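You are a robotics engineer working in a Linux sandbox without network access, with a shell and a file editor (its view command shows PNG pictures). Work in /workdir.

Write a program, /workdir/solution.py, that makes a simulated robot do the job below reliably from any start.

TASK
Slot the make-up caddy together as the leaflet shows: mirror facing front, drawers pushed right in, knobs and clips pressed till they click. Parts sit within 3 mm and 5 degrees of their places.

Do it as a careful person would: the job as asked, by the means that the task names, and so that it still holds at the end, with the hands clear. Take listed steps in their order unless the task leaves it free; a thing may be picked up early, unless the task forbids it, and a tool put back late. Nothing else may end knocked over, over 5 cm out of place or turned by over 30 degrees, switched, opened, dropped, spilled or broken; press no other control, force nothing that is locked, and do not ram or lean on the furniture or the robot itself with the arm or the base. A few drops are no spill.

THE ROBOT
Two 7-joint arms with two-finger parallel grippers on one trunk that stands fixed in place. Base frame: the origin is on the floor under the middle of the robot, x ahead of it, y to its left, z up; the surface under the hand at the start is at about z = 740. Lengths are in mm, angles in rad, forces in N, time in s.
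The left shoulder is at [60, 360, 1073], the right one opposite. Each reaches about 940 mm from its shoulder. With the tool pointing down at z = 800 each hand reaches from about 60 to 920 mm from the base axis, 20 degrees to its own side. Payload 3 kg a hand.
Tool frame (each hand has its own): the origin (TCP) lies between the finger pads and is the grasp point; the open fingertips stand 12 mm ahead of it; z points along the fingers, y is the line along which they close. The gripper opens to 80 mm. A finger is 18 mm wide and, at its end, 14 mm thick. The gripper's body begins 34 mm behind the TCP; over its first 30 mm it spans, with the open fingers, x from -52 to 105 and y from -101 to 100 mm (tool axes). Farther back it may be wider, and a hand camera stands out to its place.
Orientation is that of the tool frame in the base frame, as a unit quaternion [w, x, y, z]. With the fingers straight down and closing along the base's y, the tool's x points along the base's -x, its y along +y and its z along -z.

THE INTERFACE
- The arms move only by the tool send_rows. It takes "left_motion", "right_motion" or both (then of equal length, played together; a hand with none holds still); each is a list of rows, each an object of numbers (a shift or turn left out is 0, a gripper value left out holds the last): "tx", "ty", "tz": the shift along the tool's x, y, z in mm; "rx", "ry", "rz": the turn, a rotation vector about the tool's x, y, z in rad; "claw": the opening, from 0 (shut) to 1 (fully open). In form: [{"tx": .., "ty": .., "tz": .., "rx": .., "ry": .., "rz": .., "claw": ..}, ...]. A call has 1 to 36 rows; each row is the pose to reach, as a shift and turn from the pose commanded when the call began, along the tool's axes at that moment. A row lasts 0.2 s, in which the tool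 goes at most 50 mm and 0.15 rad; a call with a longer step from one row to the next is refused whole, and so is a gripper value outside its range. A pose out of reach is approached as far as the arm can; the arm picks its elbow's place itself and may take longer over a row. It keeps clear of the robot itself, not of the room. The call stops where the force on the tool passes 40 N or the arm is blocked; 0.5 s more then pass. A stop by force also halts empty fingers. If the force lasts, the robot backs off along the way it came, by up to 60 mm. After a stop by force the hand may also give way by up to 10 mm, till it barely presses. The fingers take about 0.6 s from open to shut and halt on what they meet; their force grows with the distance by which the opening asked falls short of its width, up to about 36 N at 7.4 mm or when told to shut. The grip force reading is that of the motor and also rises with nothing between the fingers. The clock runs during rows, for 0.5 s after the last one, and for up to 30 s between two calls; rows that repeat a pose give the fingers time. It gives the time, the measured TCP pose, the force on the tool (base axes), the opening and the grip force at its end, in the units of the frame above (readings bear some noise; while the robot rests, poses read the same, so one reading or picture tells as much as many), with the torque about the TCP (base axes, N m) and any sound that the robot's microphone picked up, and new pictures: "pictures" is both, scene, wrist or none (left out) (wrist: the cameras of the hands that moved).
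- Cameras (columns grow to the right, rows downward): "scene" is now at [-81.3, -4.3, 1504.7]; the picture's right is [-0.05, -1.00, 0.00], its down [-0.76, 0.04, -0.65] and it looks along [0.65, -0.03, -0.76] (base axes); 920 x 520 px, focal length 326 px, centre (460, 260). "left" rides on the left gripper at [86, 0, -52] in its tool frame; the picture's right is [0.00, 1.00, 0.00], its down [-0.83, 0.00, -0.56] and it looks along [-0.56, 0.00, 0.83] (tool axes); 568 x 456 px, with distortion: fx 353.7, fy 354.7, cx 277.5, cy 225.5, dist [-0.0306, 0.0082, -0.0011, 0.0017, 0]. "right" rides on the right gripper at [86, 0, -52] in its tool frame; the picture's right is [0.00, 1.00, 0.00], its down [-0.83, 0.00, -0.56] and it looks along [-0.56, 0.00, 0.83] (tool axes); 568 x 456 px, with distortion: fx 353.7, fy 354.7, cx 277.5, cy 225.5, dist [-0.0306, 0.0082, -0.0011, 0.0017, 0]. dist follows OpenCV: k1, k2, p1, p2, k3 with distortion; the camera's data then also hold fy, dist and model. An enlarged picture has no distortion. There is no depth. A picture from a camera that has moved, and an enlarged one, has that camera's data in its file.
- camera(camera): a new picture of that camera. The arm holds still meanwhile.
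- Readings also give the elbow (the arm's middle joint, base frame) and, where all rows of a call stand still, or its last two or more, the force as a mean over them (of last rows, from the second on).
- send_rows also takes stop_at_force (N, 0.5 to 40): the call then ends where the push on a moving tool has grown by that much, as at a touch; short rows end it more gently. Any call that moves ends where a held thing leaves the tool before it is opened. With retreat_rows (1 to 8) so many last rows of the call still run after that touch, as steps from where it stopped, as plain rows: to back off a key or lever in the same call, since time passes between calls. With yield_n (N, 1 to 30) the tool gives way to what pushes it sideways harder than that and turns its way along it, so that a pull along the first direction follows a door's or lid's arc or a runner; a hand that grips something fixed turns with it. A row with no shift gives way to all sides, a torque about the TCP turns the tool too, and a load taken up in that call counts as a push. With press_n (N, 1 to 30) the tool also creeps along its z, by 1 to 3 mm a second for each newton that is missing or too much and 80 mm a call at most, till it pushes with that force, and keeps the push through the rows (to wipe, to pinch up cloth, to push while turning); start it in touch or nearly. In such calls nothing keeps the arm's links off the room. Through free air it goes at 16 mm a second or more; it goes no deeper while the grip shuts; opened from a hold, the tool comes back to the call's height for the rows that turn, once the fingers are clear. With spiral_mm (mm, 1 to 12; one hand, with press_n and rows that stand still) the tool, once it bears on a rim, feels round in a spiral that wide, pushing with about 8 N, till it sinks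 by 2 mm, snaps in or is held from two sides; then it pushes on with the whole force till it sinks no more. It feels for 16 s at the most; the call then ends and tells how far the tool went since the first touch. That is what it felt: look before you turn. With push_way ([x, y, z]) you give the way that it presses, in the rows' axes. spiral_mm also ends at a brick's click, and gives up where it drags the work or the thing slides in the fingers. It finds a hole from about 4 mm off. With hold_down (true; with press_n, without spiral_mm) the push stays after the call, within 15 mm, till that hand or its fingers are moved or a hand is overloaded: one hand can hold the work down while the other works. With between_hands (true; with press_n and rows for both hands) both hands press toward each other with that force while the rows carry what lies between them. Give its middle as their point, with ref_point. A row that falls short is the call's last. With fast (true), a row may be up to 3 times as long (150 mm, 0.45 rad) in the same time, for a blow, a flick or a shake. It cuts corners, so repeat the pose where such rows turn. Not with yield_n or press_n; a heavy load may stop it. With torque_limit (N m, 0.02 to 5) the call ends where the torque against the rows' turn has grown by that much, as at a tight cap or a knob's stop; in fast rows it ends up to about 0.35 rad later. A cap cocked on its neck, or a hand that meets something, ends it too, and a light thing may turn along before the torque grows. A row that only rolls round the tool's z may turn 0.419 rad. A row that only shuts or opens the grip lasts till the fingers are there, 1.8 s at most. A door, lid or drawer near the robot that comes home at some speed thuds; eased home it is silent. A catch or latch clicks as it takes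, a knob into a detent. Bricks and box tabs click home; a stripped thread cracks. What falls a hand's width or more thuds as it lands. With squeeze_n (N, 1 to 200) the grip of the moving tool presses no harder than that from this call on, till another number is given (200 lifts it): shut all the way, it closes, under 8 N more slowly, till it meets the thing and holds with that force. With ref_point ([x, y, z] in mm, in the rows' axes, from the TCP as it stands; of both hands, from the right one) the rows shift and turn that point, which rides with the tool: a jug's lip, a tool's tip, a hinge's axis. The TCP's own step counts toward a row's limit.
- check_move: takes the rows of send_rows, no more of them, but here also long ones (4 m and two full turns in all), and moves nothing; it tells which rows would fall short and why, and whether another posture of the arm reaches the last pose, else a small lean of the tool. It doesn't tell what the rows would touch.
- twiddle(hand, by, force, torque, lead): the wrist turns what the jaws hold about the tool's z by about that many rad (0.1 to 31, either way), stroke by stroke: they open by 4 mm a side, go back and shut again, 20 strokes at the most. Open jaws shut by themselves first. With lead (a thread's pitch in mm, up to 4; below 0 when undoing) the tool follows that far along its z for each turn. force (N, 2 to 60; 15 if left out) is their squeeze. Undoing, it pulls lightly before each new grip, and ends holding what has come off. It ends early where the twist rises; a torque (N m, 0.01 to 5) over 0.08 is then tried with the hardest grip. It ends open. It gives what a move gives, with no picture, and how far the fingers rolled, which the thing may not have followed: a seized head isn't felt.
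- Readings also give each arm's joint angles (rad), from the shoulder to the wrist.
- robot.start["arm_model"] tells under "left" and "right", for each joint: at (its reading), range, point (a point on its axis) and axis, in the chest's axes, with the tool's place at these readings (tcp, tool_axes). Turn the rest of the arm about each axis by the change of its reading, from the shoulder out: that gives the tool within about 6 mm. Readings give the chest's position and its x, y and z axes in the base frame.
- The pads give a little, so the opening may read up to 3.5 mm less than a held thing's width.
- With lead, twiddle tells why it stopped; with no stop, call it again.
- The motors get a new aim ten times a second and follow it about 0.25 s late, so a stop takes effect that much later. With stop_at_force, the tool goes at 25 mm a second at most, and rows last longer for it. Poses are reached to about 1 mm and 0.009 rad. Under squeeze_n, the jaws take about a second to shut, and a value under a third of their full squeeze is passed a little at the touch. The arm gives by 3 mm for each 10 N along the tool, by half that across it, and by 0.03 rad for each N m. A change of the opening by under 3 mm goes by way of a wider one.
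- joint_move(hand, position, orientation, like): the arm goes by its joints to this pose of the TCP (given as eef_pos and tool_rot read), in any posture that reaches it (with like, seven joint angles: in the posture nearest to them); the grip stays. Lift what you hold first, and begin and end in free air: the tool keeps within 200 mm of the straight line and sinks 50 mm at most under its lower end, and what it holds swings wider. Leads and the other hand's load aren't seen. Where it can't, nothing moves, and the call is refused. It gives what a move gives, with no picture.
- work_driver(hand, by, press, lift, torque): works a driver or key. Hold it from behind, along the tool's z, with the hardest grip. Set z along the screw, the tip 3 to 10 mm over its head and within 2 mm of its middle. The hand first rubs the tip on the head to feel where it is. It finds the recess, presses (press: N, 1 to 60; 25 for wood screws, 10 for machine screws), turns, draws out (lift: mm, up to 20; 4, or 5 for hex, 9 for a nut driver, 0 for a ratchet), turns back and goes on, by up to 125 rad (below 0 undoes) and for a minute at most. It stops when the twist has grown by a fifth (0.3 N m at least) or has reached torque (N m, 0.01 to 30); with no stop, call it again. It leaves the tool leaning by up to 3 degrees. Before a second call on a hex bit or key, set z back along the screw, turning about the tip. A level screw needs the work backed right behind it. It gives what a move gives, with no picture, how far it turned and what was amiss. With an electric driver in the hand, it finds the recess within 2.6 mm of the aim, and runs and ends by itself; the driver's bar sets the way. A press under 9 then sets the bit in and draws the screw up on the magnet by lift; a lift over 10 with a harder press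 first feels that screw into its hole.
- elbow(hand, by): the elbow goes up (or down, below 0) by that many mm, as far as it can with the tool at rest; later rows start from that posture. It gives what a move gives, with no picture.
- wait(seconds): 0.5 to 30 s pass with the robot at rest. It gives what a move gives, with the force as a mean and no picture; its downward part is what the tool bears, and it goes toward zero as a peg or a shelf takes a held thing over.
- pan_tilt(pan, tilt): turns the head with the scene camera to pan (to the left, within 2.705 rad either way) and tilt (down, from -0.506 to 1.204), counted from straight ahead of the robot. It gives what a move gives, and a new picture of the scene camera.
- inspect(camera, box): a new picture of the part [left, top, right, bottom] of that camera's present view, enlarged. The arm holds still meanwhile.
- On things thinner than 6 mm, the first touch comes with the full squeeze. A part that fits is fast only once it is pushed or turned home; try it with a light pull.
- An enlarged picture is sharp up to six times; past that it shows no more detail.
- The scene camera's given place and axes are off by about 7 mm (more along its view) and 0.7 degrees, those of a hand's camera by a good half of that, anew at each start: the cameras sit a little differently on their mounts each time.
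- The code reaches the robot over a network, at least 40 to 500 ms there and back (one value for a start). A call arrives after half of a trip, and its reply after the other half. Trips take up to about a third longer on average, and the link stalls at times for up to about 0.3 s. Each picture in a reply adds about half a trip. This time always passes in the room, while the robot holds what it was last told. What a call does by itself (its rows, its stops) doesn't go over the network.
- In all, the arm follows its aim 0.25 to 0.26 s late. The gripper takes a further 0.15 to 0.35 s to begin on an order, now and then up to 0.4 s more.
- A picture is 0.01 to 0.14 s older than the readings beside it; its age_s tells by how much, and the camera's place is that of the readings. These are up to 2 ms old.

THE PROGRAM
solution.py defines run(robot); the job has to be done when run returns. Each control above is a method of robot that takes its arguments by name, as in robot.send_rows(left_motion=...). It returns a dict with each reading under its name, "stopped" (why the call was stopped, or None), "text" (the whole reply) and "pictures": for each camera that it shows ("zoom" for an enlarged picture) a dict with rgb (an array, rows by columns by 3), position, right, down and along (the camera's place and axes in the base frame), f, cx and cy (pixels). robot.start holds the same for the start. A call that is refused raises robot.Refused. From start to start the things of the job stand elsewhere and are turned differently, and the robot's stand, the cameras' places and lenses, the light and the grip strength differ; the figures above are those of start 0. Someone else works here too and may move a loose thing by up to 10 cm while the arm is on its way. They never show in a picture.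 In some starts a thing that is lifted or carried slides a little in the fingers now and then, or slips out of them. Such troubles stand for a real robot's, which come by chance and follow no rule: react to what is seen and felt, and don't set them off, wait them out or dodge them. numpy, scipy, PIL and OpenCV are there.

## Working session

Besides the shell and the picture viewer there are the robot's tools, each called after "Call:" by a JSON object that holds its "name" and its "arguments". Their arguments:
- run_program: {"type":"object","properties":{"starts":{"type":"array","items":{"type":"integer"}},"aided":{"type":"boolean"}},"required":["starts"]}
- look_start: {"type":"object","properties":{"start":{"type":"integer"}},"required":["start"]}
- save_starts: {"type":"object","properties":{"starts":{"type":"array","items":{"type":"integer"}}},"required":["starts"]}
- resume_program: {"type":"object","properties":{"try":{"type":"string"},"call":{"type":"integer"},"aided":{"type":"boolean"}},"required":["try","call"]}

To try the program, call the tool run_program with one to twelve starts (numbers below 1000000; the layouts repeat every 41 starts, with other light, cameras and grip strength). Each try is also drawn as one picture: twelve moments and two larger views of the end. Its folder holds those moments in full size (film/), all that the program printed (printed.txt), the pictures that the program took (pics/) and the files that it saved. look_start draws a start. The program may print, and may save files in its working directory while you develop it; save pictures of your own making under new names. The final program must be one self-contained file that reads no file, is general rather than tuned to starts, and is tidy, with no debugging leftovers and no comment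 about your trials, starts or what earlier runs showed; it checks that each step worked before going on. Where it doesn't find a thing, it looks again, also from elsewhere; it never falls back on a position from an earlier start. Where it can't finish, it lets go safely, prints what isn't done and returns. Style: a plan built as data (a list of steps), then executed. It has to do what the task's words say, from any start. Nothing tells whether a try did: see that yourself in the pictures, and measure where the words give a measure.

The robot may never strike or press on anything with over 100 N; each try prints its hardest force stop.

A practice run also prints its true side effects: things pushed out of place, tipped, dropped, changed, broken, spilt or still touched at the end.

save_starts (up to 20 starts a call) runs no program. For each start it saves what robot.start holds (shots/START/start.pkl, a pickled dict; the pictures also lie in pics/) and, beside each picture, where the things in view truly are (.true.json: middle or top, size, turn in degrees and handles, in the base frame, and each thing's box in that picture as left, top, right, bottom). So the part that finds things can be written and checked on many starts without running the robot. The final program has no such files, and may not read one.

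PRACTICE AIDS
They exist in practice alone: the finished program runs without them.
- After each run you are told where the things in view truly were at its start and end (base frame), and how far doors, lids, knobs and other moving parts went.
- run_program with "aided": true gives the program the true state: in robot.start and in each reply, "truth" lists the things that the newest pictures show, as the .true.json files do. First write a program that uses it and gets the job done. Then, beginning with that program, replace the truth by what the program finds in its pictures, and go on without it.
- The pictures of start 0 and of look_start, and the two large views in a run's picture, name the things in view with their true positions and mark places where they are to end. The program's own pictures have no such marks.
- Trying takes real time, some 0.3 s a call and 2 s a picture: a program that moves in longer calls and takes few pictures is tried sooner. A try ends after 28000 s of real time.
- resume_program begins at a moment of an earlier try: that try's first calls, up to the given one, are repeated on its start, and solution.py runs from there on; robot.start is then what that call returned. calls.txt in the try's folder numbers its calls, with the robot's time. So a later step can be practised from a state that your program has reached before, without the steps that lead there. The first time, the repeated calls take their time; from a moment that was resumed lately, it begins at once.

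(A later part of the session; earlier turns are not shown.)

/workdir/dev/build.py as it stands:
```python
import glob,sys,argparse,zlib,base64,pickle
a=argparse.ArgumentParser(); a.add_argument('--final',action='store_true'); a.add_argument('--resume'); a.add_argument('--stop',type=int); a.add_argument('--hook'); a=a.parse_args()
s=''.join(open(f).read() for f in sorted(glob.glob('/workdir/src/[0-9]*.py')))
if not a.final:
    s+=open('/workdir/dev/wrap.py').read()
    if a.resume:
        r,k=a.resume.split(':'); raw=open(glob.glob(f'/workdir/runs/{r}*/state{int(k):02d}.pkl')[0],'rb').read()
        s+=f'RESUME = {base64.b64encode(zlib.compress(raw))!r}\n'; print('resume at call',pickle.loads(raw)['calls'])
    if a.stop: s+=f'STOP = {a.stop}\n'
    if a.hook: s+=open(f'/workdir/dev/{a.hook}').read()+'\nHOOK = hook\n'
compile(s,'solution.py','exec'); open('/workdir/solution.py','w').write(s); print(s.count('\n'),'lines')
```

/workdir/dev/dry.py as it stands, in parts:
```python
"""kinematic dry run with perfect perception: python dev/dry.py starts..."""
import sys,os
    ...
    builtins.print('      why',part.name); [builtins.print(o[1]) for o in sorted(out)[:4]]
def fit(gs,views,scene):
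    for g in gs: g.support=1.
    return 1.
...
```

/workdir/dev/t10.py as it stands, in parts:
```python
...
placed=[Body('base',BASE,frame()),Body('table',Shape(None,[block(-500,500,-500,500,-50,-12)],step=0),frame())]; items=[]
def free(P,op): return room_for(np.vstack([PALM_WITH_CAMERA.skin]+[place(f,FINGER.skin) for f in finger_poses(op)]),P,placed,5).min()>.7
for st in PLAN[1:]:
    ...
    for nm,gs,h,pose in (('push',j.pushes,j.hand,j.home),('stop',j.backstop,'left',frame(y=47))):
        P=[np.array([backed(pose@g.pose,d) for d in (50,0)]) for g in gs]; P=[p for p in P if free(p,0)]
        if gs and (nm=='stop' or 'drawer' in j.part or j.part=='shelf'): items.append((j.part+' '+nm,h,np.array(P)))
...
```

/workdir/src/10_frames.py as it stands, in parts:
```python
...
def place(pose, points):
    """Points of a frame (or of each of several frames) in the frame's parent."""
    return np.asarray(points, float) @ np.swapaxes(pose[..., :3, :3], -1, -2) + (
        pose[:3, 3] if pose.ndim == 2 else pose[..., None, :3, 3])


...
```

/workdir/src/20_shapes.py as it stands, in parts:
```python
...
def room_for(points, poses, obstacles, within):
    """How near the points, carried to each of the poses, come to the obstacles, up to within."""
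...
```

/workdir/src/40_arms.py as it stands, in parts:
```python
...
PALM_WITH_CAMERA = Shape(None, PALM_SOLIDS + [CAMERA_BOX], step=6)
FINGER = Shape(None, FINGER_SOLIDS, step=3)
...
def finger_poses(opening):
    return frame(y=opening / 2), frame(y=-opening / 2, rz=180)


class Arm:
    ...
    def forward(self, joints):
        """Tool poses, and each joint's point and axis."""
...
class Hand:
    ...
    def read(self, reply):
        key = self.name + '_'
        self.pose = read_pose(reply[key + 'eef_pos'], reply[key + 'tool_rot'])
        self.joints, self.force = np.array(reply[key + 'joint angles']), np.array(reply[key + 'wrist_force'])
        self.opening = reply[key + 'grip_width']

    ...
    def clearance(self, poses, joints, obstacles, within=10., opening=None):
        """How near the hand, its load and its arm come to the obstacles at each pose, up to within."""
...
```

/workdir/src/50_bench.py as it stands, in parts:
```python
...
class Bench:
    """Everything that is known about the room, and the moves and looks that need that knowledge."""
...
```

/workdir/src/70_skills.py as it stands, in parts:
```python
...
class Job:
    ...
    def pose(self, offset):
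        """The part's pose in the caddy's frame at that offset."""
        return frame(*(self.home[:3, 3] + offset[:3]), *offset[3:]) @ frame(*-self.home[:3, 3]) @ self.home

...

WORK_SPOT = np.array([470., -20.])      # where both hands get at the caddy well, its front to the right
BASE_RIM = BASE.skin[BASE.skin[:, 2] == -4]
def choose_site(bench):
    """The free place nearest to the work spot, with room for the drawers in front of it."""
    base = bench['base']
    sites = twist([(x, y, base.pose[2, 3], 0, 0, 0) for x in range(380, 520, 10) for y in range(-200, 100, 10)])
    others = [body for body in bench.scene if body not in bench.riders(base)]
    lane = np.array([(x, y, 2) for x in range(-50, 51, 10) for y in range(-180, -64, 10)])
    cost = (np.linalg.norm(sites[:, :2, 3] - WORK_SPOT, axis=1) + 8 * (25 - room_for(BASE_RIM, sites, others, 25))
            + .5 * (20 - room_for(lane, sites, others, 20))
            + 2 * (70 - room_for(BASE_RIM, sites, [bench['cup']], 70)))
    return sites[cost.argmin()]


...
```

View /workdir/pics/leafm.png

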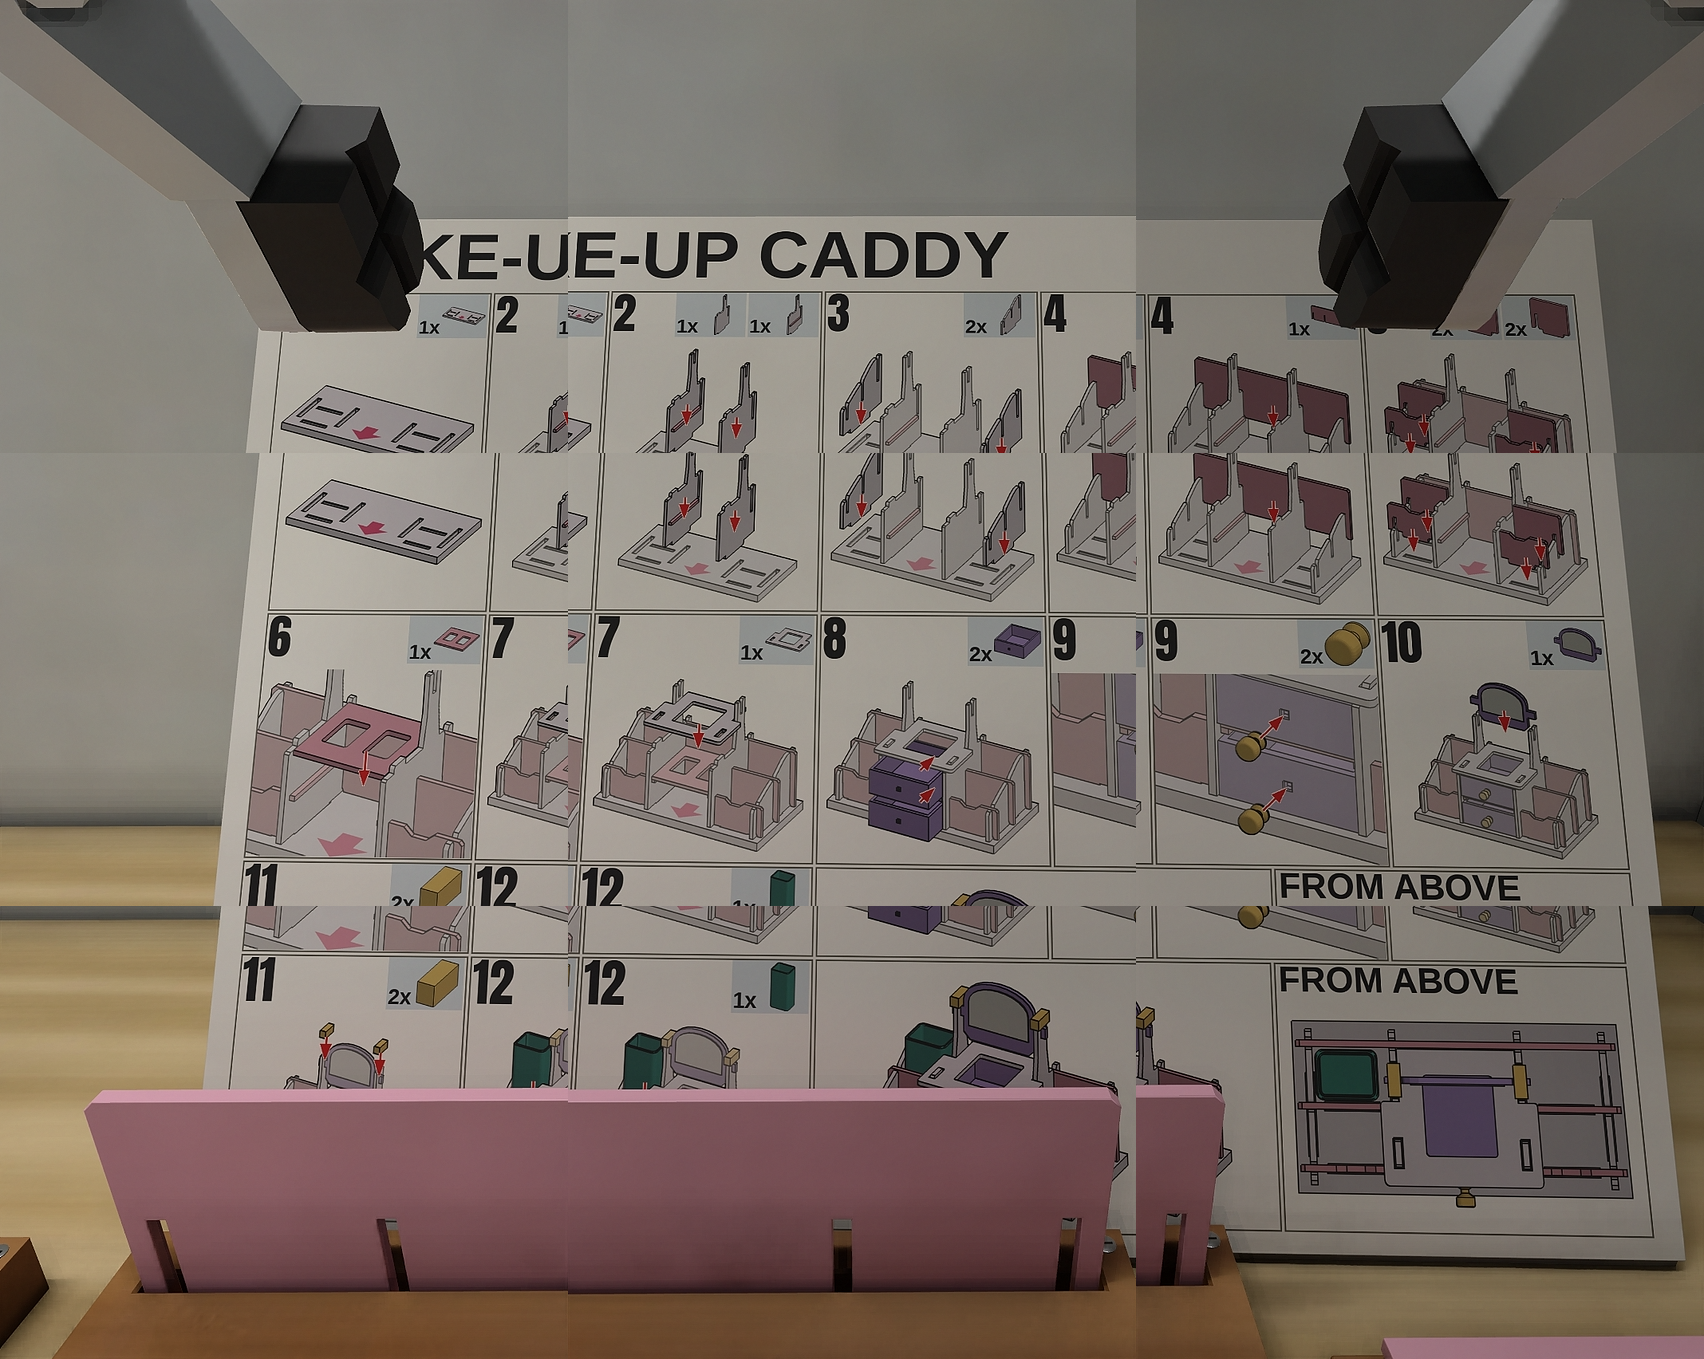

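```bash
cd /workdir; cut -c1-230 runs/015_start0/log.txt | head -90
```

```text
== step 1 right post wall calls 39 clock 0 real 11
  grasp 0.1s -0.6 left right post wall [ 20.   0. 150.] z [ 0.17  0.   -0.98] x [-0.98  0.   -0.17] turn 0 lean 0
#40 93.6 l joint n1 [0 0 0]   -> [585.6 112.  971.5] F [-0.9  0.1 -0.4] T [ 0.01  0.   -0.01] w 80.2  
#41 95.0 l send_ n1 [0 0 0] 0.625  -> [585.7 112.1 972.1] F [ 0.2  0.6 -0.2] T [ 0.   -0.02  0.02] w 49.8  
  f001 0.6s | wall rack [-0.71 -0.18  0.14  0.02  0.12  0.15] sup 0.92 n 843
  f002 0.2s | right post wall [ 0.02  0.03 -0.07  0.02 -0.02 -0.01] sup 0.96 n 239
#43 97.7 l send_ n1 [0 0 0] 0.2125  -> [585.7 112.1 972. ] F [-0.2  0.4 -0.1] T [-0.02 -0.02 -0.03] w 16.8  
#44 99.2 l send_ n4 [ 0.2 -0.2 47.9]   -> [594.5 112.2 924.6] F [-0.3  0.6  0.4] T [ 0.01  0.02 -0.02] w 16.8  
#45 101.4 l send_ n7 [ 0.  0. 22.]  {'stop_at_force': 8} -> [598.1 111.7 903.7] F [-0.3  0.9 -0.1] T [ 0.02 -0.04  0.  ] w 16.8  
#46 102.7 l send_ n1 [0 0 0] 0.0  -> [598.1 111.7 903.9] F [-0.7 -1.4 -0.4] T [ 0.02 -0.01  0.  ] w 4.8  
#47 105.3 l send_ n9 [ -4.8   0.  -27.6]  {'stop_at_force': 15} -> [598.1 111.8 931.3] F [0.2 0.  0.2] T [0.   0.01 0.03] w 4.8  
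#48 106.9 l send_ n4 [-10.3  -0.1 -57.6]   -> [597.8 110.4 990.4] F [ 0.1 -0.2 -0.9] T [0.01 0.03 0.01] w 4.8  
#49 109.4 l joint n1 [0 0 0]   -> [ 451.2 -109.8 1011.6] F [ 0.1 -0.4 -0.4] T [-0.02 -0.03 -0.02] w 4.8  
#50 113.6 r joint n1 [0 0 0]   -> [ 412.3 -260.7  925.6] F [-0.7 -0.4  0.2] T [0.01 0.   0.03] w 80.0  
  f003 1.2s | right post wall [-0.22 -0.02  0.14 -0.04  0.1  -0.09] sup 0.93 n 538 | base [ 0.15  0.26 -0.14  0.01 -0.02 -0.  ] sup 1.00 n 680
  sight: mates off [-0. -0.  0.] in hand [-0.22 -0.02  0.14 -0.04  0.1  -0.09]
#53 121.7 l send_ n22 [17.4  0.2 96.5]  {'stop_at_force': 6} -> [ 451.2 -110.3  913.6] F [-0.1 -0.1 -0.2] T [ 0.01  0.01 -0.01] w 4.8  
  f004 0.9s | right post wall [0.12 0.03 0.03 0.11 0.01 0.07] sup 0.93 n 632 | base [-0.19 -0.1  -0.03  0.01  0.02  0.01] sup 1.00 n 571
  sight: mates off [0. 0. 0.] in hand [-0.1   0.02  0.18  0.07  0.12 -0.03]
#56 124.8 l send_ n2 [-0.1 -0.2  0. ]   -> [ 451.2 -110.2  913.6] F [0.9 1.1 0.1] T [-0.01 -0.01  0.  ] w 4.8  
#57 126.0 l send_ n2 [-0.  -0.6 -0.1]   -> [ 449.5 -111.7  914.2] F [ 0.9 -0.4 -0.9] T [ 0.02 -0.02 -0.01] w 4.8  
#58 127.1 l send_ n2 [0.1 0.5 0.1]   -> [ 449.5 -111.   915. ] F [-0.2  0.8  0. ] T [0.02 0.03 0.  ] w 4.8  
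#59 128.3 l send_ n2 [-0.1  0.3  0.6]   -> [ 450.4 -111.   913. ] F [ 0.4 -0.2 -0.5] T [ 0.   -0.01 -0.02] w 4.8  
#60 130.6 l send_ n8 [ 2.5 -0.1 13.7]  {'stop_at_force': 8.0} -> [ 450.1 -111.3  902.4] F [-0.6 -0.5  3.7] T [ 0.11 -0.06  0.03] w 4.8  
#61 131.9 l send_ n3 [-0.7 -0.4 -2.8]   -> [ 450.3 -111.9  902.2] F [-0.1  0.3 -0.2] T [ 0.11 -0.04  0.  ] w 4.8  
#62 133.6 l send_ n1 [0 0 0] 0.2125  -> [ 450.3 -111.9  902.2] F [-0.1  0.1  0.2] T [0.02 0.01 0.01] w 16.7  
#63 135.8 l send_ n7 [  0.  -0. -25.]   -> [ 447.7 -108.1  926.7] F [-0.1 -0.2  0.4] T [-0.01  0.01  0.  ] w 16.7  
#64 137.4 l send_ n4 [ -0.   0. -45.]   -> [ 442.3 -100.9  971.6] F [ 0.  -0.4  0. ] T [-0.02 -0.01 -0.01] w 16.7  
#65 138.9 l send_ n1 [0 0 0] 1.0  -> [ 442.4 -100.9  971.6] F [ 0.2 -0.1  0.5] T [-0.03  0.    0.  ] w 79.6  
  f005 0.8s | base [ 0.34 -0.06  0.07 -0.07  0.03  0.08] sup 0.97 n 1223
  f006 0.9s | right post wall [-0.08  0.19  0.12 -0.1   0.05  0.01] sup 0.95 n 619 | base [-0.15 -0.15 -0.05  0.01 -0.01  0.04] sup 1.00 n 592
  PLACED right post wall [ 0.02  0.13  0.55 -0.13  0.02 -0.18] [0.64 0.22]
== step 2 turn the base to the hands calls 67 clock 139 real 109
  grasp 0.1s -0.5 left right post wall [ 20.   0. 150.] z [-0.  0. -1.] x [ 1. -0. -0.] turn 0 lean 0
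#68 146.7 r joint n1 [0 0 0]   -> [ 339.6 -390.  1140. ] F [-0.7  0.3 -0.6] T [ 0.03  0.05 -0.01] w 80.0  
  grasp 0.1s -0.5 left right post wall [ 20.   0. 150.] z [-0.  0. -1.] x [ 1. -0. -0.] turn 0 lean 0
#69 151.9 l joint n1 [0 0 0]   -> [ 451.3 -111.7  972. ] F [ 0.1 -0.3  0.1] T [0.   0.04 0.04] w 79.6  
#70 153.3 l send_ n1 [0 0 0] 0.625  -> [ 451.2 -111.7  972. ] F [0.1 0.  0.5] T [-0.01  0.01  0.01] w 49.4  
  f007 0.4s | base [-0.11 -0.29 -0.05 -0.11  0.02 -0.01] sup 0.97 n 454
  f008 0.2s | right post wall [-0.27 -0.03 -0.05  0.01  0.15  0.06] sup 0.93 n 178
#72 155.7 l send_ n1 [0 0 0] 0.2125  -> [ 451.2 -111.7  972. ] F [-0.4  0.2  0.1] T [0.   0.   0.01] w 16.8  
#73 157.2 l send_ n4 [ 0.1  0.1 48.1]   -> [ 451.4 -111.2  924.9] F [ 0.1 -0.7 -0.3] T [-0.02  0.    0.  ] w 16.8  
#74 159.4 l send_ n7 [ 0. -0. 22.]  {'stop_at_force': 8} -> [ 450.6 -111.5  902.2] F [-0.2  0.9  1. ] T [ 0.02  0.01 -0.01] w 16.8  
#75 160.7 l send_ n1 [0 0 0] 0.0  -> [ 450.6 -111.4  902.3] F [ 0.   0.4 -0.9] T [ 0.01 -0.02 -0.02] w 4.8  
#76 168.7 l send_ n36 [ 34.9 -18.1  -0.1]  {'stop_at_force': 15} -> [ 486.4 -129.2  902.5] F [-0.6 -0.2  1.2] T [-0.04 -0.01 -0.03] w 4.8  
#77 176.7 l send_ n36 [ 29.7 -61.1  -0.1]  {'stop_at_force': 15} -> [519.3 -70.3 902.6] F [ 0.6 -0.7  0.7] T [-0.04 -0.04 -0.03] w 4.8  
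#78 183.0 l send_ n28 [ 53.3 -46.   -0.2]  {'stop_at_force': 15} -> [519.4   0.4 902.5] F [-0.4 -0.8  3. ] T [-0.01  0.05 -0.07] w 4.8  
#79 184.7 l send_ n1 [0 0 0] 0.2125  -> [519.3   0.6 902.2] F [-0.4  0.   0. ] T [ 0.01 -0.01  0.02] w 16.9  
#80 186.6 l send_ n6 [ -0.   0. -25.]   -> [519.7   0.8 927.1] F [ 0.  -0.4 -0.1] T [-0.01 -0.01 -0.02] w 16.9  
#81 188.2 l send_ n4 [ -0.   0. -45.]   -> [518.    0.3 971.3] F [-0.1  0.3  0.5] T [ 0.02 -0.03 -0.02] w 16.9  
#82 190.3 l joint n1 [0 0 0]   -> [492.6 114.4 915.6] F [-0.5  0.  -0.5] T [ 0.01 -0.02  0.  ] w 16.9  
#83 192.0 l send_ n1 [0 0 0] 1.0  -> [492.8 114.1 915.7] F [ 0.  -1.8  0.7] T [-0.03  0.05  0.02] w 79.9  
  f009 0.4s | base [-0.32  0.33 -0.06  0.02 -0.01 -0.22] sup 0.93 n 728
== step 3 left post wall calls 84 clock 192 real 208
  grasp 0.1s -0.4 left left post wall [ 20.   0. 150.] z [-0.  0. -1.] x [ 1. -0. -0.] turn 0 lean 0
#85 195.5 l joint n1 [0 0 0]   -> [598.5 154.  973.8] F [-0.9 -0.6  0. ] T [0.02 0.05 0.03] w 79.9  
#86 196.8 l send_ n1 [0 0 0] 0.625  -> [598.4 153.7 973.5] F [-1.1 -0.3  0.1] T [ 0.02 -0.01  0.  ] w 50.0  
  f010 0.5s | wall rack [ 0.35 -0.08 -0.19 -0.04 -0.04 -0.07] sup 0.96 n 872
  f011 0.2s | left post wall [-0.49 -0.1   0.22 -0.04  0.26  0.07] sup 0.96 n 234
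#88 199.5 l send_ n1 [0 0 0] 0.2125  -> [598.4 153.7 973.5] F [ 0.5 -1.2 -0.2] T [0.   0.02 0.02] w 16.6  
#89 201.1 l send_ n4 [ 0.5 -0.  48. ]   -> [598.5 153.9 924.8] F [-0.3 -0.5 -0.2] T [ 0.    0.03 -0.02] w 16.6  
#90 203.2 l send_ n7 [ 0.  0. 22.]  {'stop_at_force': 8} -> [598.1 153.8 903.2] F [-0.3  0.3  0. ] T [ 0.   -0.01 -0.01] w 16.6  
#91 204.6 l send_ n1 [0 0 0] 0.0  -> [598.2 153.8 903.2] F [-0.8  0.9  0. ] T [0.03 0.   0.04] w 4.8  
#92 207.2 l send_ n9 [ -0.2   0.  -28. ]  {'stop_at_force': 15} -> [598.2 152.8 931.4] F [0.3 0.6 0.6] T [0.03 0.02 0.  ] w 4.8  
#93 209.4 l send_ n7 [  -0.6    1.3 -103.5]   -> [ 598.9  153.3 1036.2] F [ 0.1 -0.2  0.6] T [0.01 0.   0.02] w 4.8  
#94 213.0 l joint n1 [0 0 0]   -> [ 422.1   -0.1 1034.8] F [ 0.1  0.  -0.4] T [ 0.02 -0.01  0.  ] w 4.8  
#95 214.4 l send_ n3 [-0.  -0.  23.3]   -> [ 422.6   -0.1 1012. ] F [0.3 0.2 0.4] T [ 0.02  0.02 -0.02] w 4.8  
TROUBLE there is no free way for the right hand
end clock 214 real 249 calls 95
wall rack None [577.74 174.87 739.91  -0.02   0.08   0.11]
right post wall base [48.55 -0.14  0.92 -0.51  0.25 89.88]
left post wall left [-20.   0. 150. 180.  -0.  -0.]
right side wall wall rack [-0.  21.  13.5 -0.  -0.  -0. ]
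left side wall wall rack [ 0.  63.  13.5 -0.  -0.  -0. ]
pocket rack None [746.1  192.24 739.96   0.     0.     0.03]
right pocket front pocket rack [-45.  -48.   13.5  -0.    0.  -90. ]
left pocket front pocket rack [-45.   48.   13.5  -0.   -0.   90. ]
right divider pocket rack [  0.  -48.   13.5  -0.    0.  -90. ]
left divider pocket rack [ 0.  48.  13.5 -0.  -0.  90. ]
mirror pocket rack [ 44.   0.   6.  -0.   0. -90.]
back rack None [771.26 -74.74 739.96   0.     0.     0.03]
back board back rack [ 22.   0.   6.  -0.   0. -90.]
stand None [ 726.43 -358.77  739.96    0.      0.      0.03]
base None [470.78 -20.09 751.7    0.02  -0.01  -0.59]
lower drawer None [ 583.83 -301.53  739.98    0.21   -0.16  -98.46]
upper drawer None [ 557.03 -443.05  739.73   -0.22   -0.31  -66.47]
cup None [706.58 386.18 739.6    0.55  -0.99   4.61]
shelf None [ 727.45 -290.15  755.83   -0.      0.14   89.82]
window board None [ 725.29 -427.38  755.79   -0.02   -0.11  -90.19]
left clip None [ 606.26 -220.05  739.9     0.29    0.2   149.48]
```

View /workdir/runs/015_start0/film.png

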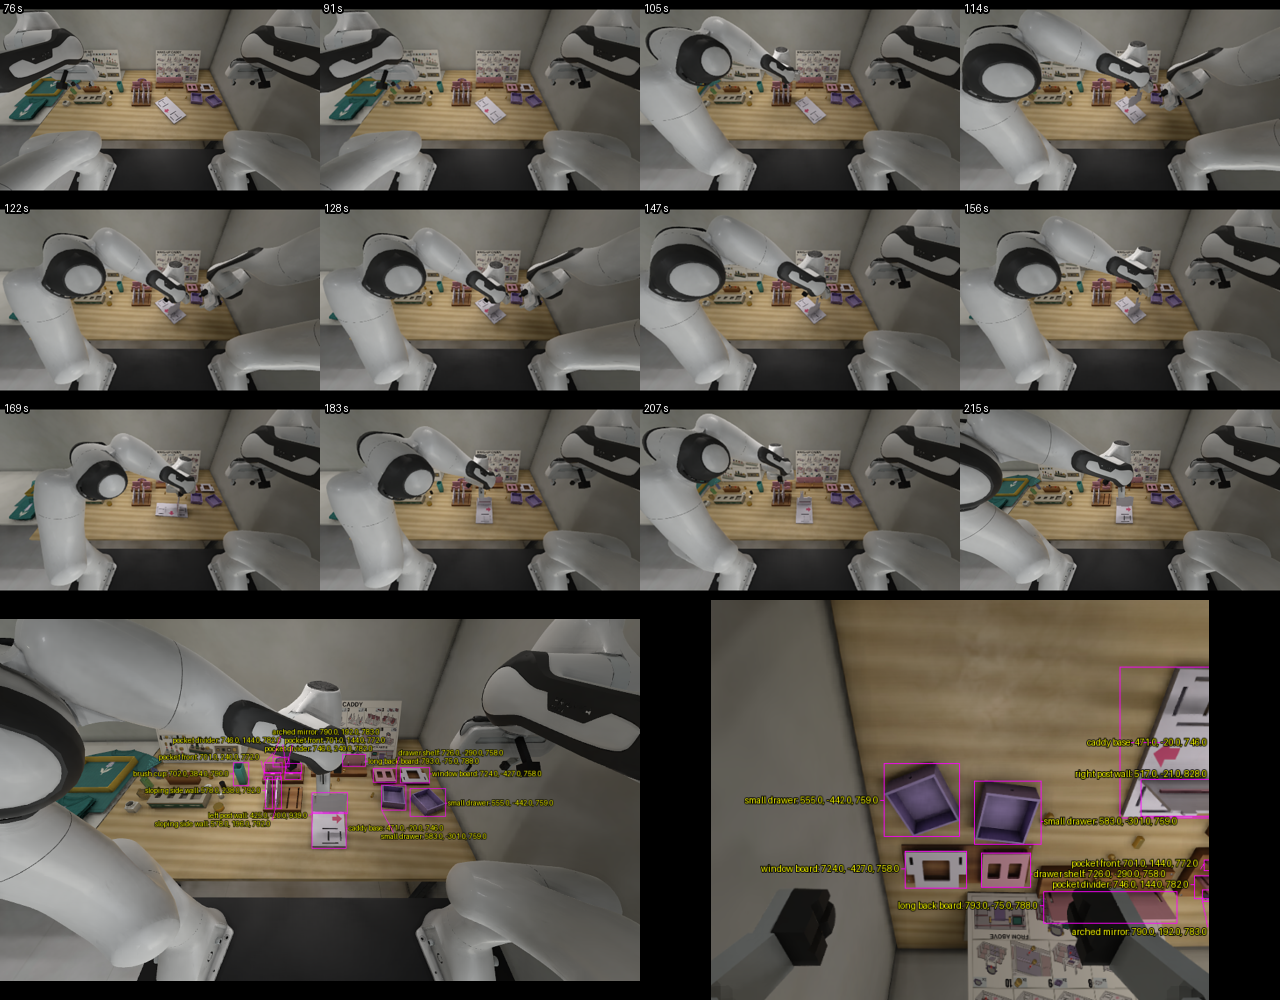

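```bash
cd /workdir; python - <<'E'
s=open('dev/t10.py').read()
s=s.replace("def free(P,op): return room_for(np.vstack([PALM_WITH_CAMERA.skin]+[place(f,FINGER.skin) for f in finger_poses(op)]),P,placed,5).min()>.7",
"def free(P,op,ex=''): return room_for(np.vstack([PALM_WITH_CAMERA.skin]+[place(f,FINGER.skin) for f in finger_poses(op)]),P,[p for p in placed if p.name!=ex],5).min()>.7")
s=s.replace("if free(p,0)]","if free(p,0,'back board' if nm=='stop' else '')]")
open('dev/t10.py','w').write(s)
E
time python dev/t10.py
```

```text
[('right post wall', 6), ('left post wall', 6), ('right side wall', 6), ('left side wall', 6), ('back board', 8), ('right pocket front', 1), ('left pocket front', 1), ('right divider', 1), ('left divider', 1), ('shelf', 2), ('shelf push', 3), ('window board', 4), ('lower drawer', 6), ('lower drawer push', 4), ('upper drawer', 10), ('upper drawer push', 4), ('lower knob', 3), ('lower knob stop', 4), ('upper knob', 6), ('upper knob stop', 6), ('mirror', 6), ('right clip', 8), ('left clip', 8), ('cup', 3)]
yaw -30
  y 20 410: inf left divider   | 440: 3.3 cup            | 470: 2.6 left divider   | 500: 2.2 shelf push     | 530: 1.9 shelf push    
  y -30 410: 3.3 cup            | 440: 2.7 cup            | 470: 2.4 cup            | 500: 2.0 cup            | 530: 1.7 shelf push    
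  y -80 410: inf left pocket fr | 440: 2.6 upper drawer p | 470: 2.1 upper drawer p | 500: 1.8 upper drawer p | 530: inf right divider 
  y -130 410: inf left pocket fr | 440: inf left pocket fr | 470: inf right divider  | 500: inf right divider  | 530: inf right divider 
yaw -15
  y 20 410: inf left divider   | 440: 4.9 cup            | 470: 2.5 cup            | 500: 2.1 cup            | 530: 1.8 cup           
  y -30 410: inf left divider   | 440: 2.6 cup            | 470: 1.5 left divider   | 500: 1.5 cup            | 530: 1.5 cup           
  y -80 410: inf left divider   | 440: 1.7 upper drawer p | 470: 1.4 upper drawer p | 500: 1.2 shelf push     | 530: inf right divider 
  y -130 410: inf left divider   | 440: inf cup            | 470: 1.3 upper drawer p | 500: inf right divider  | 530: inf right divider 
yaw 0
  y 20 410: inf left divider   | 440: inf cup            | 470: 2.1 left divider   | 500: 1.5 left divider   | 530: 1.3 left divider  
  y -30 410: inf left divider   | 440: 3.9 cup            | 470: 1.4 left divider   | 500: 1.2 left divider   | 530: 1.0 left divider  
  y -80 410: inf left divider   | 440: inf cup            | 470: 1.5 cup            | 500: 1.0 left side wall | 530: 0.9 left side wall
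  y -130 410: inf left divider   | 440: inf left divider   | 470: 1.1 left side wall | 500: 1.0 left side wall | 530: inf right divider 
yaw 15
  y 20 410: inf left divider   | 440: 5.0 cup            | 470: 3.4 left divider   | 500: 1.9 left divider   | 530: 1.4 left side wall
  y -30 410: inf left divider   | 440: inf cup            | 470: 4.3 cup            | 500: 1.5 left side wall | 530: 1.4 left side wall
  y -80 410: inf left divider   | 440: inf left divider   | 470: 3.3 cup            | 500: 2.0 cup            | 530: 1.4 cup           
  y -130 410: inf left side wall | 440: inf left side wall | 470: inf cup            | 500: inf cup            | 530: 1.3 left side wall
yaw 30
  y 20 410: inf left divider   | 440: inf lower knob sto | 470: inf lower knob sto | 500: inf lower knob sto | 530: inf lower knob sto
  y -30 410: inf left side wall | 440: inf cup            | 470: 4.5 cup            | 500: 4.4 cup            | 530: inf lower knob sto
  y -80 410: inf left side wall | 440: inf left post wall | 470: inf left divider   | 500: inf cup            | 530: 4.1 cup           
  y -130 410: inf left side wall | 440: inf left post wall | 470: inf left post wall | 500: inf cup            | 530: 3.0 cup           
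real	0m10.138s
user	0m9.867s
sys	0m0.267s
```

```bash
cd /workdir; python - <<'E'
s=open('dev/dry.py').read()
s=s.replace("def fit(gs,views,scene):","""_fw=Bench.free_way
def fw(self,hand,goal,posture,obstacles):
    r=_fw(self,hand,goal,posture,obstacles)
    if r is None and W:
        q=np.linspace(hand.joints,posture,20); P=hand.arm.forward(q)[0]
        builtins.print('      no way',hand.name,hand.pose[:3,3],'->',goal[:3,3],goal[:3,2],hand.joints,posture,[(b.name,hand.clearance(P,q,[b],30).round().tolist()) for b in obstacles if hand.clearance(P,q,[b],30).min()<24])
    return r
Bench.free_way=fw
def fit(gs,views,scene):""")
open('dev/dry.py','w').write(s)
E
sed -i 's/^WORK_SPOT = np.array(\[470., -20.\])/WORK_SPOT = np.array([485., -65.])/; s/for x in range(380, 520, 10) for y in range(-200, 100, 10)/for x in range(455, 520, 10) for y in range(-145, 10, 10)/' src/70_skills.py
(python dev/dry.py 0 -w > /tmp/d0.txt &  python dev/dry.py 1 -w > /tmp/d1.txt; wait); cut -c1-330 /tmp/d0.txt /tmp/d1.txt
```

```text
== start 0
     left right divider -5.6 0.1s [ 1.5  0.  64. ] z [-0.34  0.   -0.94] x [ 0.94 -0.   -0.34] turn 0 lean 0
      why right divider
        [ 1.5  0.  64. ] z [-0.34  0.   -0.94] x [ 0.94 -0.   -0.34] t0 l0 inf [] 
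        [ 1.5  0.  64. ] z [-0.34  0.   -0.94] x [-0.94  0.    0.34] t0 l0 inf [] right post wall@6:-1.4
      why left divider
        [ 1.5  0.  64. ] z [-0.34  0.   -0.94] x [ 0.94 -0.   -0.34] t0 l0 inf [] cup@2:-1.0
        [ 1.5  0.  64. ] z [-0.34  0.   -0.94] x [-0.94  0.    0.34] t0 l0 inf [] left post wall@6:-1.4
   TROUBLE left divider : there is no room to grip the left divider
      no way left [485.    57.72 806.99] -> [ 623.77 -125.01  918.74] [-0.35 -0.   -0.94] [0.34 0.48 0.05 2.32 1.74 0.93 0.38] [ 0.64  1.18  0.03  0.55  0.19  1.7  -2.49] [('right post wall', [30.0, 30.0, 2.0, -2.0, -2.0, -2.0, 9.0, 19.0, 19.0, 13.0, 17.0, 30.0, 30.0, 28.0, 30.0, 30.0, 30.0, 30.0, 30.0, 30.0]), ('right side wall
      why left clip
        [ 0.   0.  15.5] z [ 0.    0.5  -0.87] x [-0.   -0.87 -0.5 ] t180 l0 inf [] mirror@2:-7.8 right clip@2:-4.4 right divider@1:-2.5 right side wall@2:-2.3
        [ 0.   0.  15.5] z [ 0.    0.5  -0.87] x [0.   0.87 0.5 ] t180 l0 inf [] mirror@2:-7.8 right clip@2:-4.4 right divider@1:-2.5 right side wall@2:-2.3
        [ 0.   0.  15.5] z [-0.   -0.5  -0.87] x [ 0.    0.87 -0.5 ] t0 l0 inf [] mirror@2:-7.8 right clip@2:-4.4 right divider@1:-2.5 right side wall@2:-2.3
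        [ 0.   0.  15.5] z [-0.   -0.5  -0.87] x [-0.   -0.87  0.5 ] t0 l0 inf [] mirror@2:-7.8 right clip@2:-4.4 right divider@1:-2.5 right side wall@2:-2.3
   TROUBLE left clip : there is no room to grip the left clip
   site [485. -65.   0.] calls 428 59s
== start 1
     left right divider -5.6 0.1s [ 1.5  0.  64. ] z [-0.34  0.   -0.94] x [ 0.94 -0.   -0.34] turn 0 lean 0
      why right divider
        [ 1.5  0.  64. ] z [-0.34  0.   -0.94] x [ 0.94 -0.   -0.34] t0 l0 inf [] 
        [ 1.5  0.  64. ] z [-0.34  0.   -0.94] x [-0.94  0.    0.34] t0 l0 inf [] right post wall@6:-1.4
      no way left [ 611.69 -130.68  921.72] -> [475.    42.4  796.99] [-0.   -0.87 -0.5 ] [ 0.65  1.08  0.03  0.73  0.2   1.62 -2.49] [0.37 0.5  0.06 2.32 1.79 0.91 0.36] [('right post wall', [30.0, 30.0, 30.0, 30.0, 30.0, 22.0, 26.0, 30.0, 18.0, 6.0, 9.0, 16.0, 9.0, -2.0, -2.0, 7.0, 9.0, 7.0, 6.0, 30.0]), ('left post wall', [30
      why upper knob
        [ 0.    8.97 12.53] z [-0.   -1.   -0.09] x [ 0.    0.09 -1.  ] t90 l0 inf [] right post wall@2:-16.1 back board@2:-2.5 right side wall@2:-2.5 window board@5:1.0
        [ 0.    8.97 12.53] z [-0.   -1.   -0.09] x [-0.   -0.09  1.  ] t90 l0 inf [] right post wall@2:-16.1 back board@2:-2.4 window board@1:-1.6 right side wall@2:-1.3
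        [ 0.    5.73 15.77] z [-0.   -0.82 -0.57] x [ 0.    0.57 -0.82] t105 l0 inf [] right post wall@2:-26.4 table@2:-7.4 left post wall@1:-7.3 back board@2:-2.5
        [ 0.    5.73 15.77] z [-0.   -0.82 -0.57] x [-0.   -0.57  0.82] t105 l0 inf [] right post wall@2:-26.4 table@2:-16.0 left post wall@1:-7.3 base@2:-5.9
   TROUBLE upper knob : there is no room to grip the upper knob
      why right clip
        [ 0.   0.  15.5] z [ 0.    0.26 -0.97] x [-0.   -0.97 -0.26] t0 l0 inf [] mirror@2:-21.4 right post wall@2:-5.1 table@2:2.4
        [ 0.   0.  15.5] z [ 0.    0.26 -0.97] x [0.   0.97 0.26] t0 l0 inf [] mirror@2:-21.4 right post wall@2:-5.1 table@2:2.4
        [ 0.   0.  15.5] z [-0.   -0.26 -0.97] x [ 0.    0.97 -0.26] t180 l0 inf [] mirror@2:-21.4 right post wall@2:-5.1 table@2:2.4
        [ 0.   0.  15.5] z [-0.   -0.26 -0.97] x [-0.   -0.97  0.26] t180 l0 inf [] mirror@2:-21.4 right post wall@2:-5.1 table@2:2.4
   TROUBLE right clip : there is no room to grip the right clip
      why left clip
        [ 0.   0.  15.5] z [ 0.    0.26 -0.97] x [-0.   -0.97 -0.26] t0 l0 inf [] back rack@2:0.2 table@2:2.4
        [ 0.   0.  15.5] z [ 0.    0.26 -0.97] x [0.   0.97 0.26] t0 l0 inf [] back rack@2:0.2 table@2:2.4
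        [ 0.   0.  15.5] z [-0.   -0.26 -0.97] x [ 0.    0.97 -0.26] t180 l0 inf [] back rack@2:0.2 table@2:2.4
        [ 0.   0.  15.5] z [-0.   -0.26 -0.97] x [-0.   -0.97  0.26] t180 l0 inf [] back rack@2:0.2 table@2:2.4
   TROUBLE left clip : there is no room to grip the left clip
   site [475. -65.   0.] calls 394 73s
```

```bash
cd /workdir; python dev/build.py --resume 015:2 --stop 10; head -5 runs/015_start0/calls.txt; tail -3 runs/015_start0/calls.txt; grep -c . runs/015_start0/calls.txt
```

```text
resume at call 67
1863 lines
1 1.2 s send_rows
2 3.7 s joint_move
3 4.8 s send_rows
4 7.1 s joint_move
5 8.5 s pan_tilt
93 209.4 s send_rows
94 213.0 s joint_move
95 214.4 s send_rows
95
```

Call:
{"name": "resume_program", "arguments": {"try": "015_start0", "call": 67, "aided": true}}

```text
start 0: the program ran to its end; ended at 641 s after 232 calls; force stops 0; side effects: none; picture: runs/016_start0/film.png
truly, at the start (base frame, mm): caddy base middle [478.0, -66.0, 746.0], turned -143.0 degrees; sloping side wall middle [578.0, 238.0, 792.0], turned -90.0 degrees; left post wall middle [578.0, 151.0, 830.0], turned -90.0 degrees; sloping side wall middle [578.0, 196.0, 792.0], turned -90.0 degrees; right post wall middle [578.0, 115.0, 830.0], turned -90.0 degrees; pocket front middle [701.0, 240.0, 772.0], turned 90.0 degrees; pocket divider middle [746.0, 240.0, 782.0], turned 90.0 degrees; pocket front middle [701.0, 144.0, 772.0], turned -90.0 degrees; pocket divider middle [746.0, 144.0, 782.0], turned -90.0 degrees; arched mirror middle [790.0, 192.0, 783.0], turned -90.0 degrees; long back board middle [793.0, -75.0, 788.0], turned -90.0 degrees; drawer shelf middle [726.0, -290.0, 758.0], turned -90.0 degrees; window board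 middle [724.0, -427.0, 758.0], turned -90.0 degrees; small drawer middle [583.0, -301.0, 759.0], turned -99.0 degrees; small drawer middle [555.0, -442.0, 759.0], turned -67.0 degrees; brush cup middle [702.0, 384.0, 790.0], turned 4.0 degrees
truly, at the end (base frame, mm): caddy base middle [484.0, -63.0, 746.0], turned -1.0 degrees; sloping side wall middle [371.0, -62.0, 790.0], turned -1.0 degrees; left post wall middle [438.0, -63.0, 828.0], turned 0.0 degrees; sloping side wall middle [598.0, -65.0, 790.0], turned -1.0 degrees; right post wall middle [530.0, -64.0, 828.0], turned -1.0 degrees; pocket front middle [396.0, -108.0, 770.0], turned 179.0 degrees; pocket divider middle [746.0, 240.0, 782.0], turned 90.0 degrees; pocket front middle [571.0, -110.0, 770.0], turned -1.0 degrees; pocket divider middle [571.0, -64.0, 780.0], turned -1.0 degrees; arched mirror middle [790.0, 192.0, 783.0], turned -90.0 degrees; long back board middle [485.0, -16.0, 794.0], turned -1.0 degrees; drawer shelf middle [726.0, -290.0, 758.0], turned -90.0 degrees; window board middle [724.0, -427.0, 758.0], turned -90.0 degrees; small drawer middle [583.0, -301.0, 759.0], turned -99.0 degrees; small drawer middle [555.0, -442.0, 759.0], turned -67.0 degrees; brush cup middle [702.0, 384.0, 790.0], turned 4.0 degrees
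left post wall: 0.8 mm and 0.3 degrees from its place
right side wall: 0.4 mm and 0.2 degrees from its place
left side wall: 1.1 mm and 0.6 degrees from its place
back board: 0.4 mm and 0.2 degrees from its place
right pocket front: 0.3 mm and 0.6 degrees from its place
left pocket front: 0.4 mm and 0.3 degrees from its place
right divider: 0.4 mm and 0.2 degrees from its place
The caddy is assembled.
```

```bash
cd /workdir; grep -E "^==|PLACED|sight|stop_at_force': (8.0|12|5)|^end|grasp" runs/016_start0/log.txt | cut -c1-200
```

```text
== step 2 turn the base to the hands calls 67 clock 0 real 92
  grasp 0.1s -0.5 left right post wall [ 20.   0. 150.] z [-0.  0. -1.] x [ 1. -0. -0.] turn 0 lean 0
  grasp 0.1s -0.5 left right post wall [ 20.   0. 150.] z [-0.  0. -1.] x [ 1. -0. -0.] turn 0 lean 0
== step 3 left post wall calls 84 clock 186 real 181
  grasp 0.1s -0.3 left left post wall [ 20.   0. 150.] z [-0.  0. -1.] x [ 1. -0. -0.] turn 0 lean 0
  sight: mates off [0. 0. 0.] in hand [ 0.31  0.03 -0.21 -0.03 -0.17 -0.23]
  sight: mates off [-0.  0.  0.] in hand [ 0.5   0.07 -0.32 -0.05 -0.07 -0.27]
#102 225.0 l send_ n9 [-0.   0.  14.4]  {'stop_at_force': 8.0} -> [438.1 -42.6 902.3] F [-0.8  1.4  5.6] T [0.06 0.1  0.02] w 5.0  
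  PLACED left post wall [-0.3   0.15  0.48 -0.13 -0.23 -0.21] [0.84 0.34]
== step 4 right side wall calls 109 clock 233 real 266
  grasp 0.1s -0.5 left right side wall [38.  0. 75.] z [-0.5   0.   -0.87] x [-0.87  0.    0.5 ] turn 0 lean 0
  sight: mates off [-0.  0.  0.] in hand [-0.53  0.02 -0.46  0.22  0.02 -0.21]
  sight: mates off [-0.  0.  0.] in hand [-0.38  0.15 -0.23 -0.1  -0.14 -0.4 ]
#132 284.4 l send_ n9 [-7.3  0.3 12.6]  {'stop_at_force': 8.0} -> [599.3 -26.2 826.7] F [-1.  -1.8  4.8] T [-0.05  0.12 -0.01] w 4.3  
  PLACED right side wall [-0.1  -0.36  0.22  0.03  0.05 -0.14] [0.45 0.15]
== step 5 left side wall calls 139 clock 292 real 352
  grasp 0.1s -0.9 left left side wall [38.  0. 75.] z [-0.5   0.   -0.87] x [-0.87  0.    0.5 ] turn 0 lean 0
  sight: mates off [0. 0. 0.] in hand [-0.38  0.   -0.08 -0.05  0.03 -0.05]
  sight: mates off [ 0.  0. -0.] in hand [-0.64 -0.01  0.21 -0.03  0.08 -0.26]
#161 337.5 l send_ n9 [-7.1  0.1 12.5]  {'stop_at_force': 8.0} -> [372.3 -24.6 827.5] F [-0.7 -0.4  6.1] T [0.06 0.04 0.02] w 4.5  
  PLACED left side wall [-0.3   0.27 -0.78 -0.24 -0.42 -0.29] [1.06 0.56]
== step 6 back board calls 168 clock 346 real 436
  grasp 4.0s -2.9 right back board [85.  0. 80.] z [-0.26  0.   -0.97] x [-0.97  0.    0.26] turn 0 lean 6
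  sight: mates off [-0.48  0.08  0.3 ] in hand [-0.08 -0.43  1.37 -0.39 -5.98 -0.09]
  sight: mates off [-0.41 -0.21  0.31] in hand [ 0.32 -0.31  1.14  0.3  -6.05  0.23]
#191 408.3 r send_ n36 [-24.9  -0.3  64.4]  {'stop_at_force': 12} -> [571.8 -16.6 856.6] F [0.4 0.3 0.5] T [ 0.02 -0.09  0.02] w 4.8  
#192 412.0 r send_ n15 [-9.9 -0.1 25.8]  {'stop_at_force': 12} -> [571.3 -17.1 832.8] F [-2.9  0.6  8.3] T [-0.01  0.04 -0.06] w 4.8  
  PLACED back board [-0.22 -0.05  0.15  0.12 -0.14  0.06] [0.38 0.2 ]
== step 7 right pocket front calls 199 clock 420 real 554
  grasp 0.1s -3.3 left right pocket front [10.5  0.  48. ] z [ 0.  0. -1.] x [-1.  0. -0.] turn 0 lean 0
  sight: mates off [ 0.05 -0.03  0.17] in hand [ 0.05 -0.1  -0.38  0.02 -0.04  0.19]
  sight: mates off [ 0.04 -0.11  0.15] in hand [ 0.22 -0.1  -0.4  -0.3   0.01  0.09]
#222 474.8 l send_ n3 [ 2.5 -0.1 -0. ]  {'stop_at_force': 8.0} -> [ 583.8 -111.   854.2] F [-0.3 -0.7  0. ] T [-0.03 -0.03  0.01] w 4.5  
#223 481.0 l send_ n27 [ 0.3  0.3 50.5]  {'stop_at_force': 8.0} -> [ 583.  -110.4  806.4] F [-0.7  0.9  1.9] T [ 0.05  0.02 -0.03] w 4.5  
  sight: mates off [-0.15 -0.15  0.2 ] in hand [ 0.18 -0.18 -0.16 -0.42  0.09  0.16]
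#231 494.1 l send_ n3 [2.9 0.2 0.2]  {'stop_at_force': 8.0} -> [ 583.6 -111.1  854.3] F [ 0.6 -0.4 -0.5] T [-0.01  0.01  0.  ] w 4.5  
#232 500.3 l send_ n27 [ 0.4  0.4 50.5]  {'stop_at_force': 8.0} -> [ 582.5 -110.6  804.8] F [ 0.  -0.7  0. ] T [-0.01 -0.03  0.03] w 4.5  
  PLACED right pocket front [-0.15  0.31  0.23  0.56  0.04  0.21] [0.3 0.6]
== step 8 left pocket front calls 239 clock 508 real 709
  grasp 0.1s -2.8 left left pocket front [10.5  0.  48. ] z [ 0.  0. -1.] x [-1.  0. -0.] turn 0 lean 0
  sight: mates off [-0.43 -0.4  -0.27] in hand [ 0.61 -0.18  0.06  0.19  0.15  0.16]
  sight: mates off [-0.43 -0.3  -0.33] in hand [ 0.48 -0.36  0.12  0.26  0.13  0.25]
#261 555.5 l send_ n3 [ 2.7  0.  -0. ]  {'stop_at_force': 8.0} -> [ 384.7 -108.3  854.8] F [-0.8 -0.1 -0.2] T [-0.02  0.02 -0.02] w 4.3  
#262 561.6 l send_ n27 [ 0.4 -0.2 50.5]  {'stop_at_force': 8.0} -> [ 385.2 -107.9  803.7] F [-0.1  0.4  0.6] T [-0.04  0.02  0.02] w 4.3  
  PLACED left pocket front [-0.21 -0.24 -0.22 -0.24 -0.16  0.09] [0.38 0.3 ]
== step 9 right divider calls 269 clock 569 real 801
  grasp 0.1s -6.1 left right divider [ 1.5  0.  64. ] z [-0.34  0.   -0.94] x [ 0.94 -0.   -0.34] turn 0 lean 0
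  sight: mates off [-0.11 -0.01  0.25] in hand [-0.23 -0.07 -0.88 -0.04 -0.15  0.06]
  sight: mates off [-0.21  0.02  0.24] in hand [-0.27 -0.17 -0.96 -0.08 -0.18 -0.  ]
#290 622.6 l send_ n3 [-2.5  0.   0.9]  {'stop_at_force': 8.0} -> [573.7 -64.3 887.7] F [-0.8 -0.4 -0.3] T [0.03 0.02 0.  ] w 4.2  
#291 630.5 l send_ n36 [23.3  0.1 65.4]  {'stop_at_force': 8.0} -> [573.9 -63.8 818. ] F [ 0.8 -0.6 -0.2] T [ 0.01 -0.01  0.03] w 4.2  
#292 632.1 l send_ n4 [2.  0.  5.6]  {'stop_at_force': 8.0} -> [573.4 -64.4 815.1] F [-1.9  0.7  6.1] T [ 0.08 -0.07 -0.02] w 4.2  
  PLACED right divider [-0.22 -0.01  0.25  0.11 -0.17 -0.03] [0.4  0.21]
end clock 640 real 911 calls 299
```

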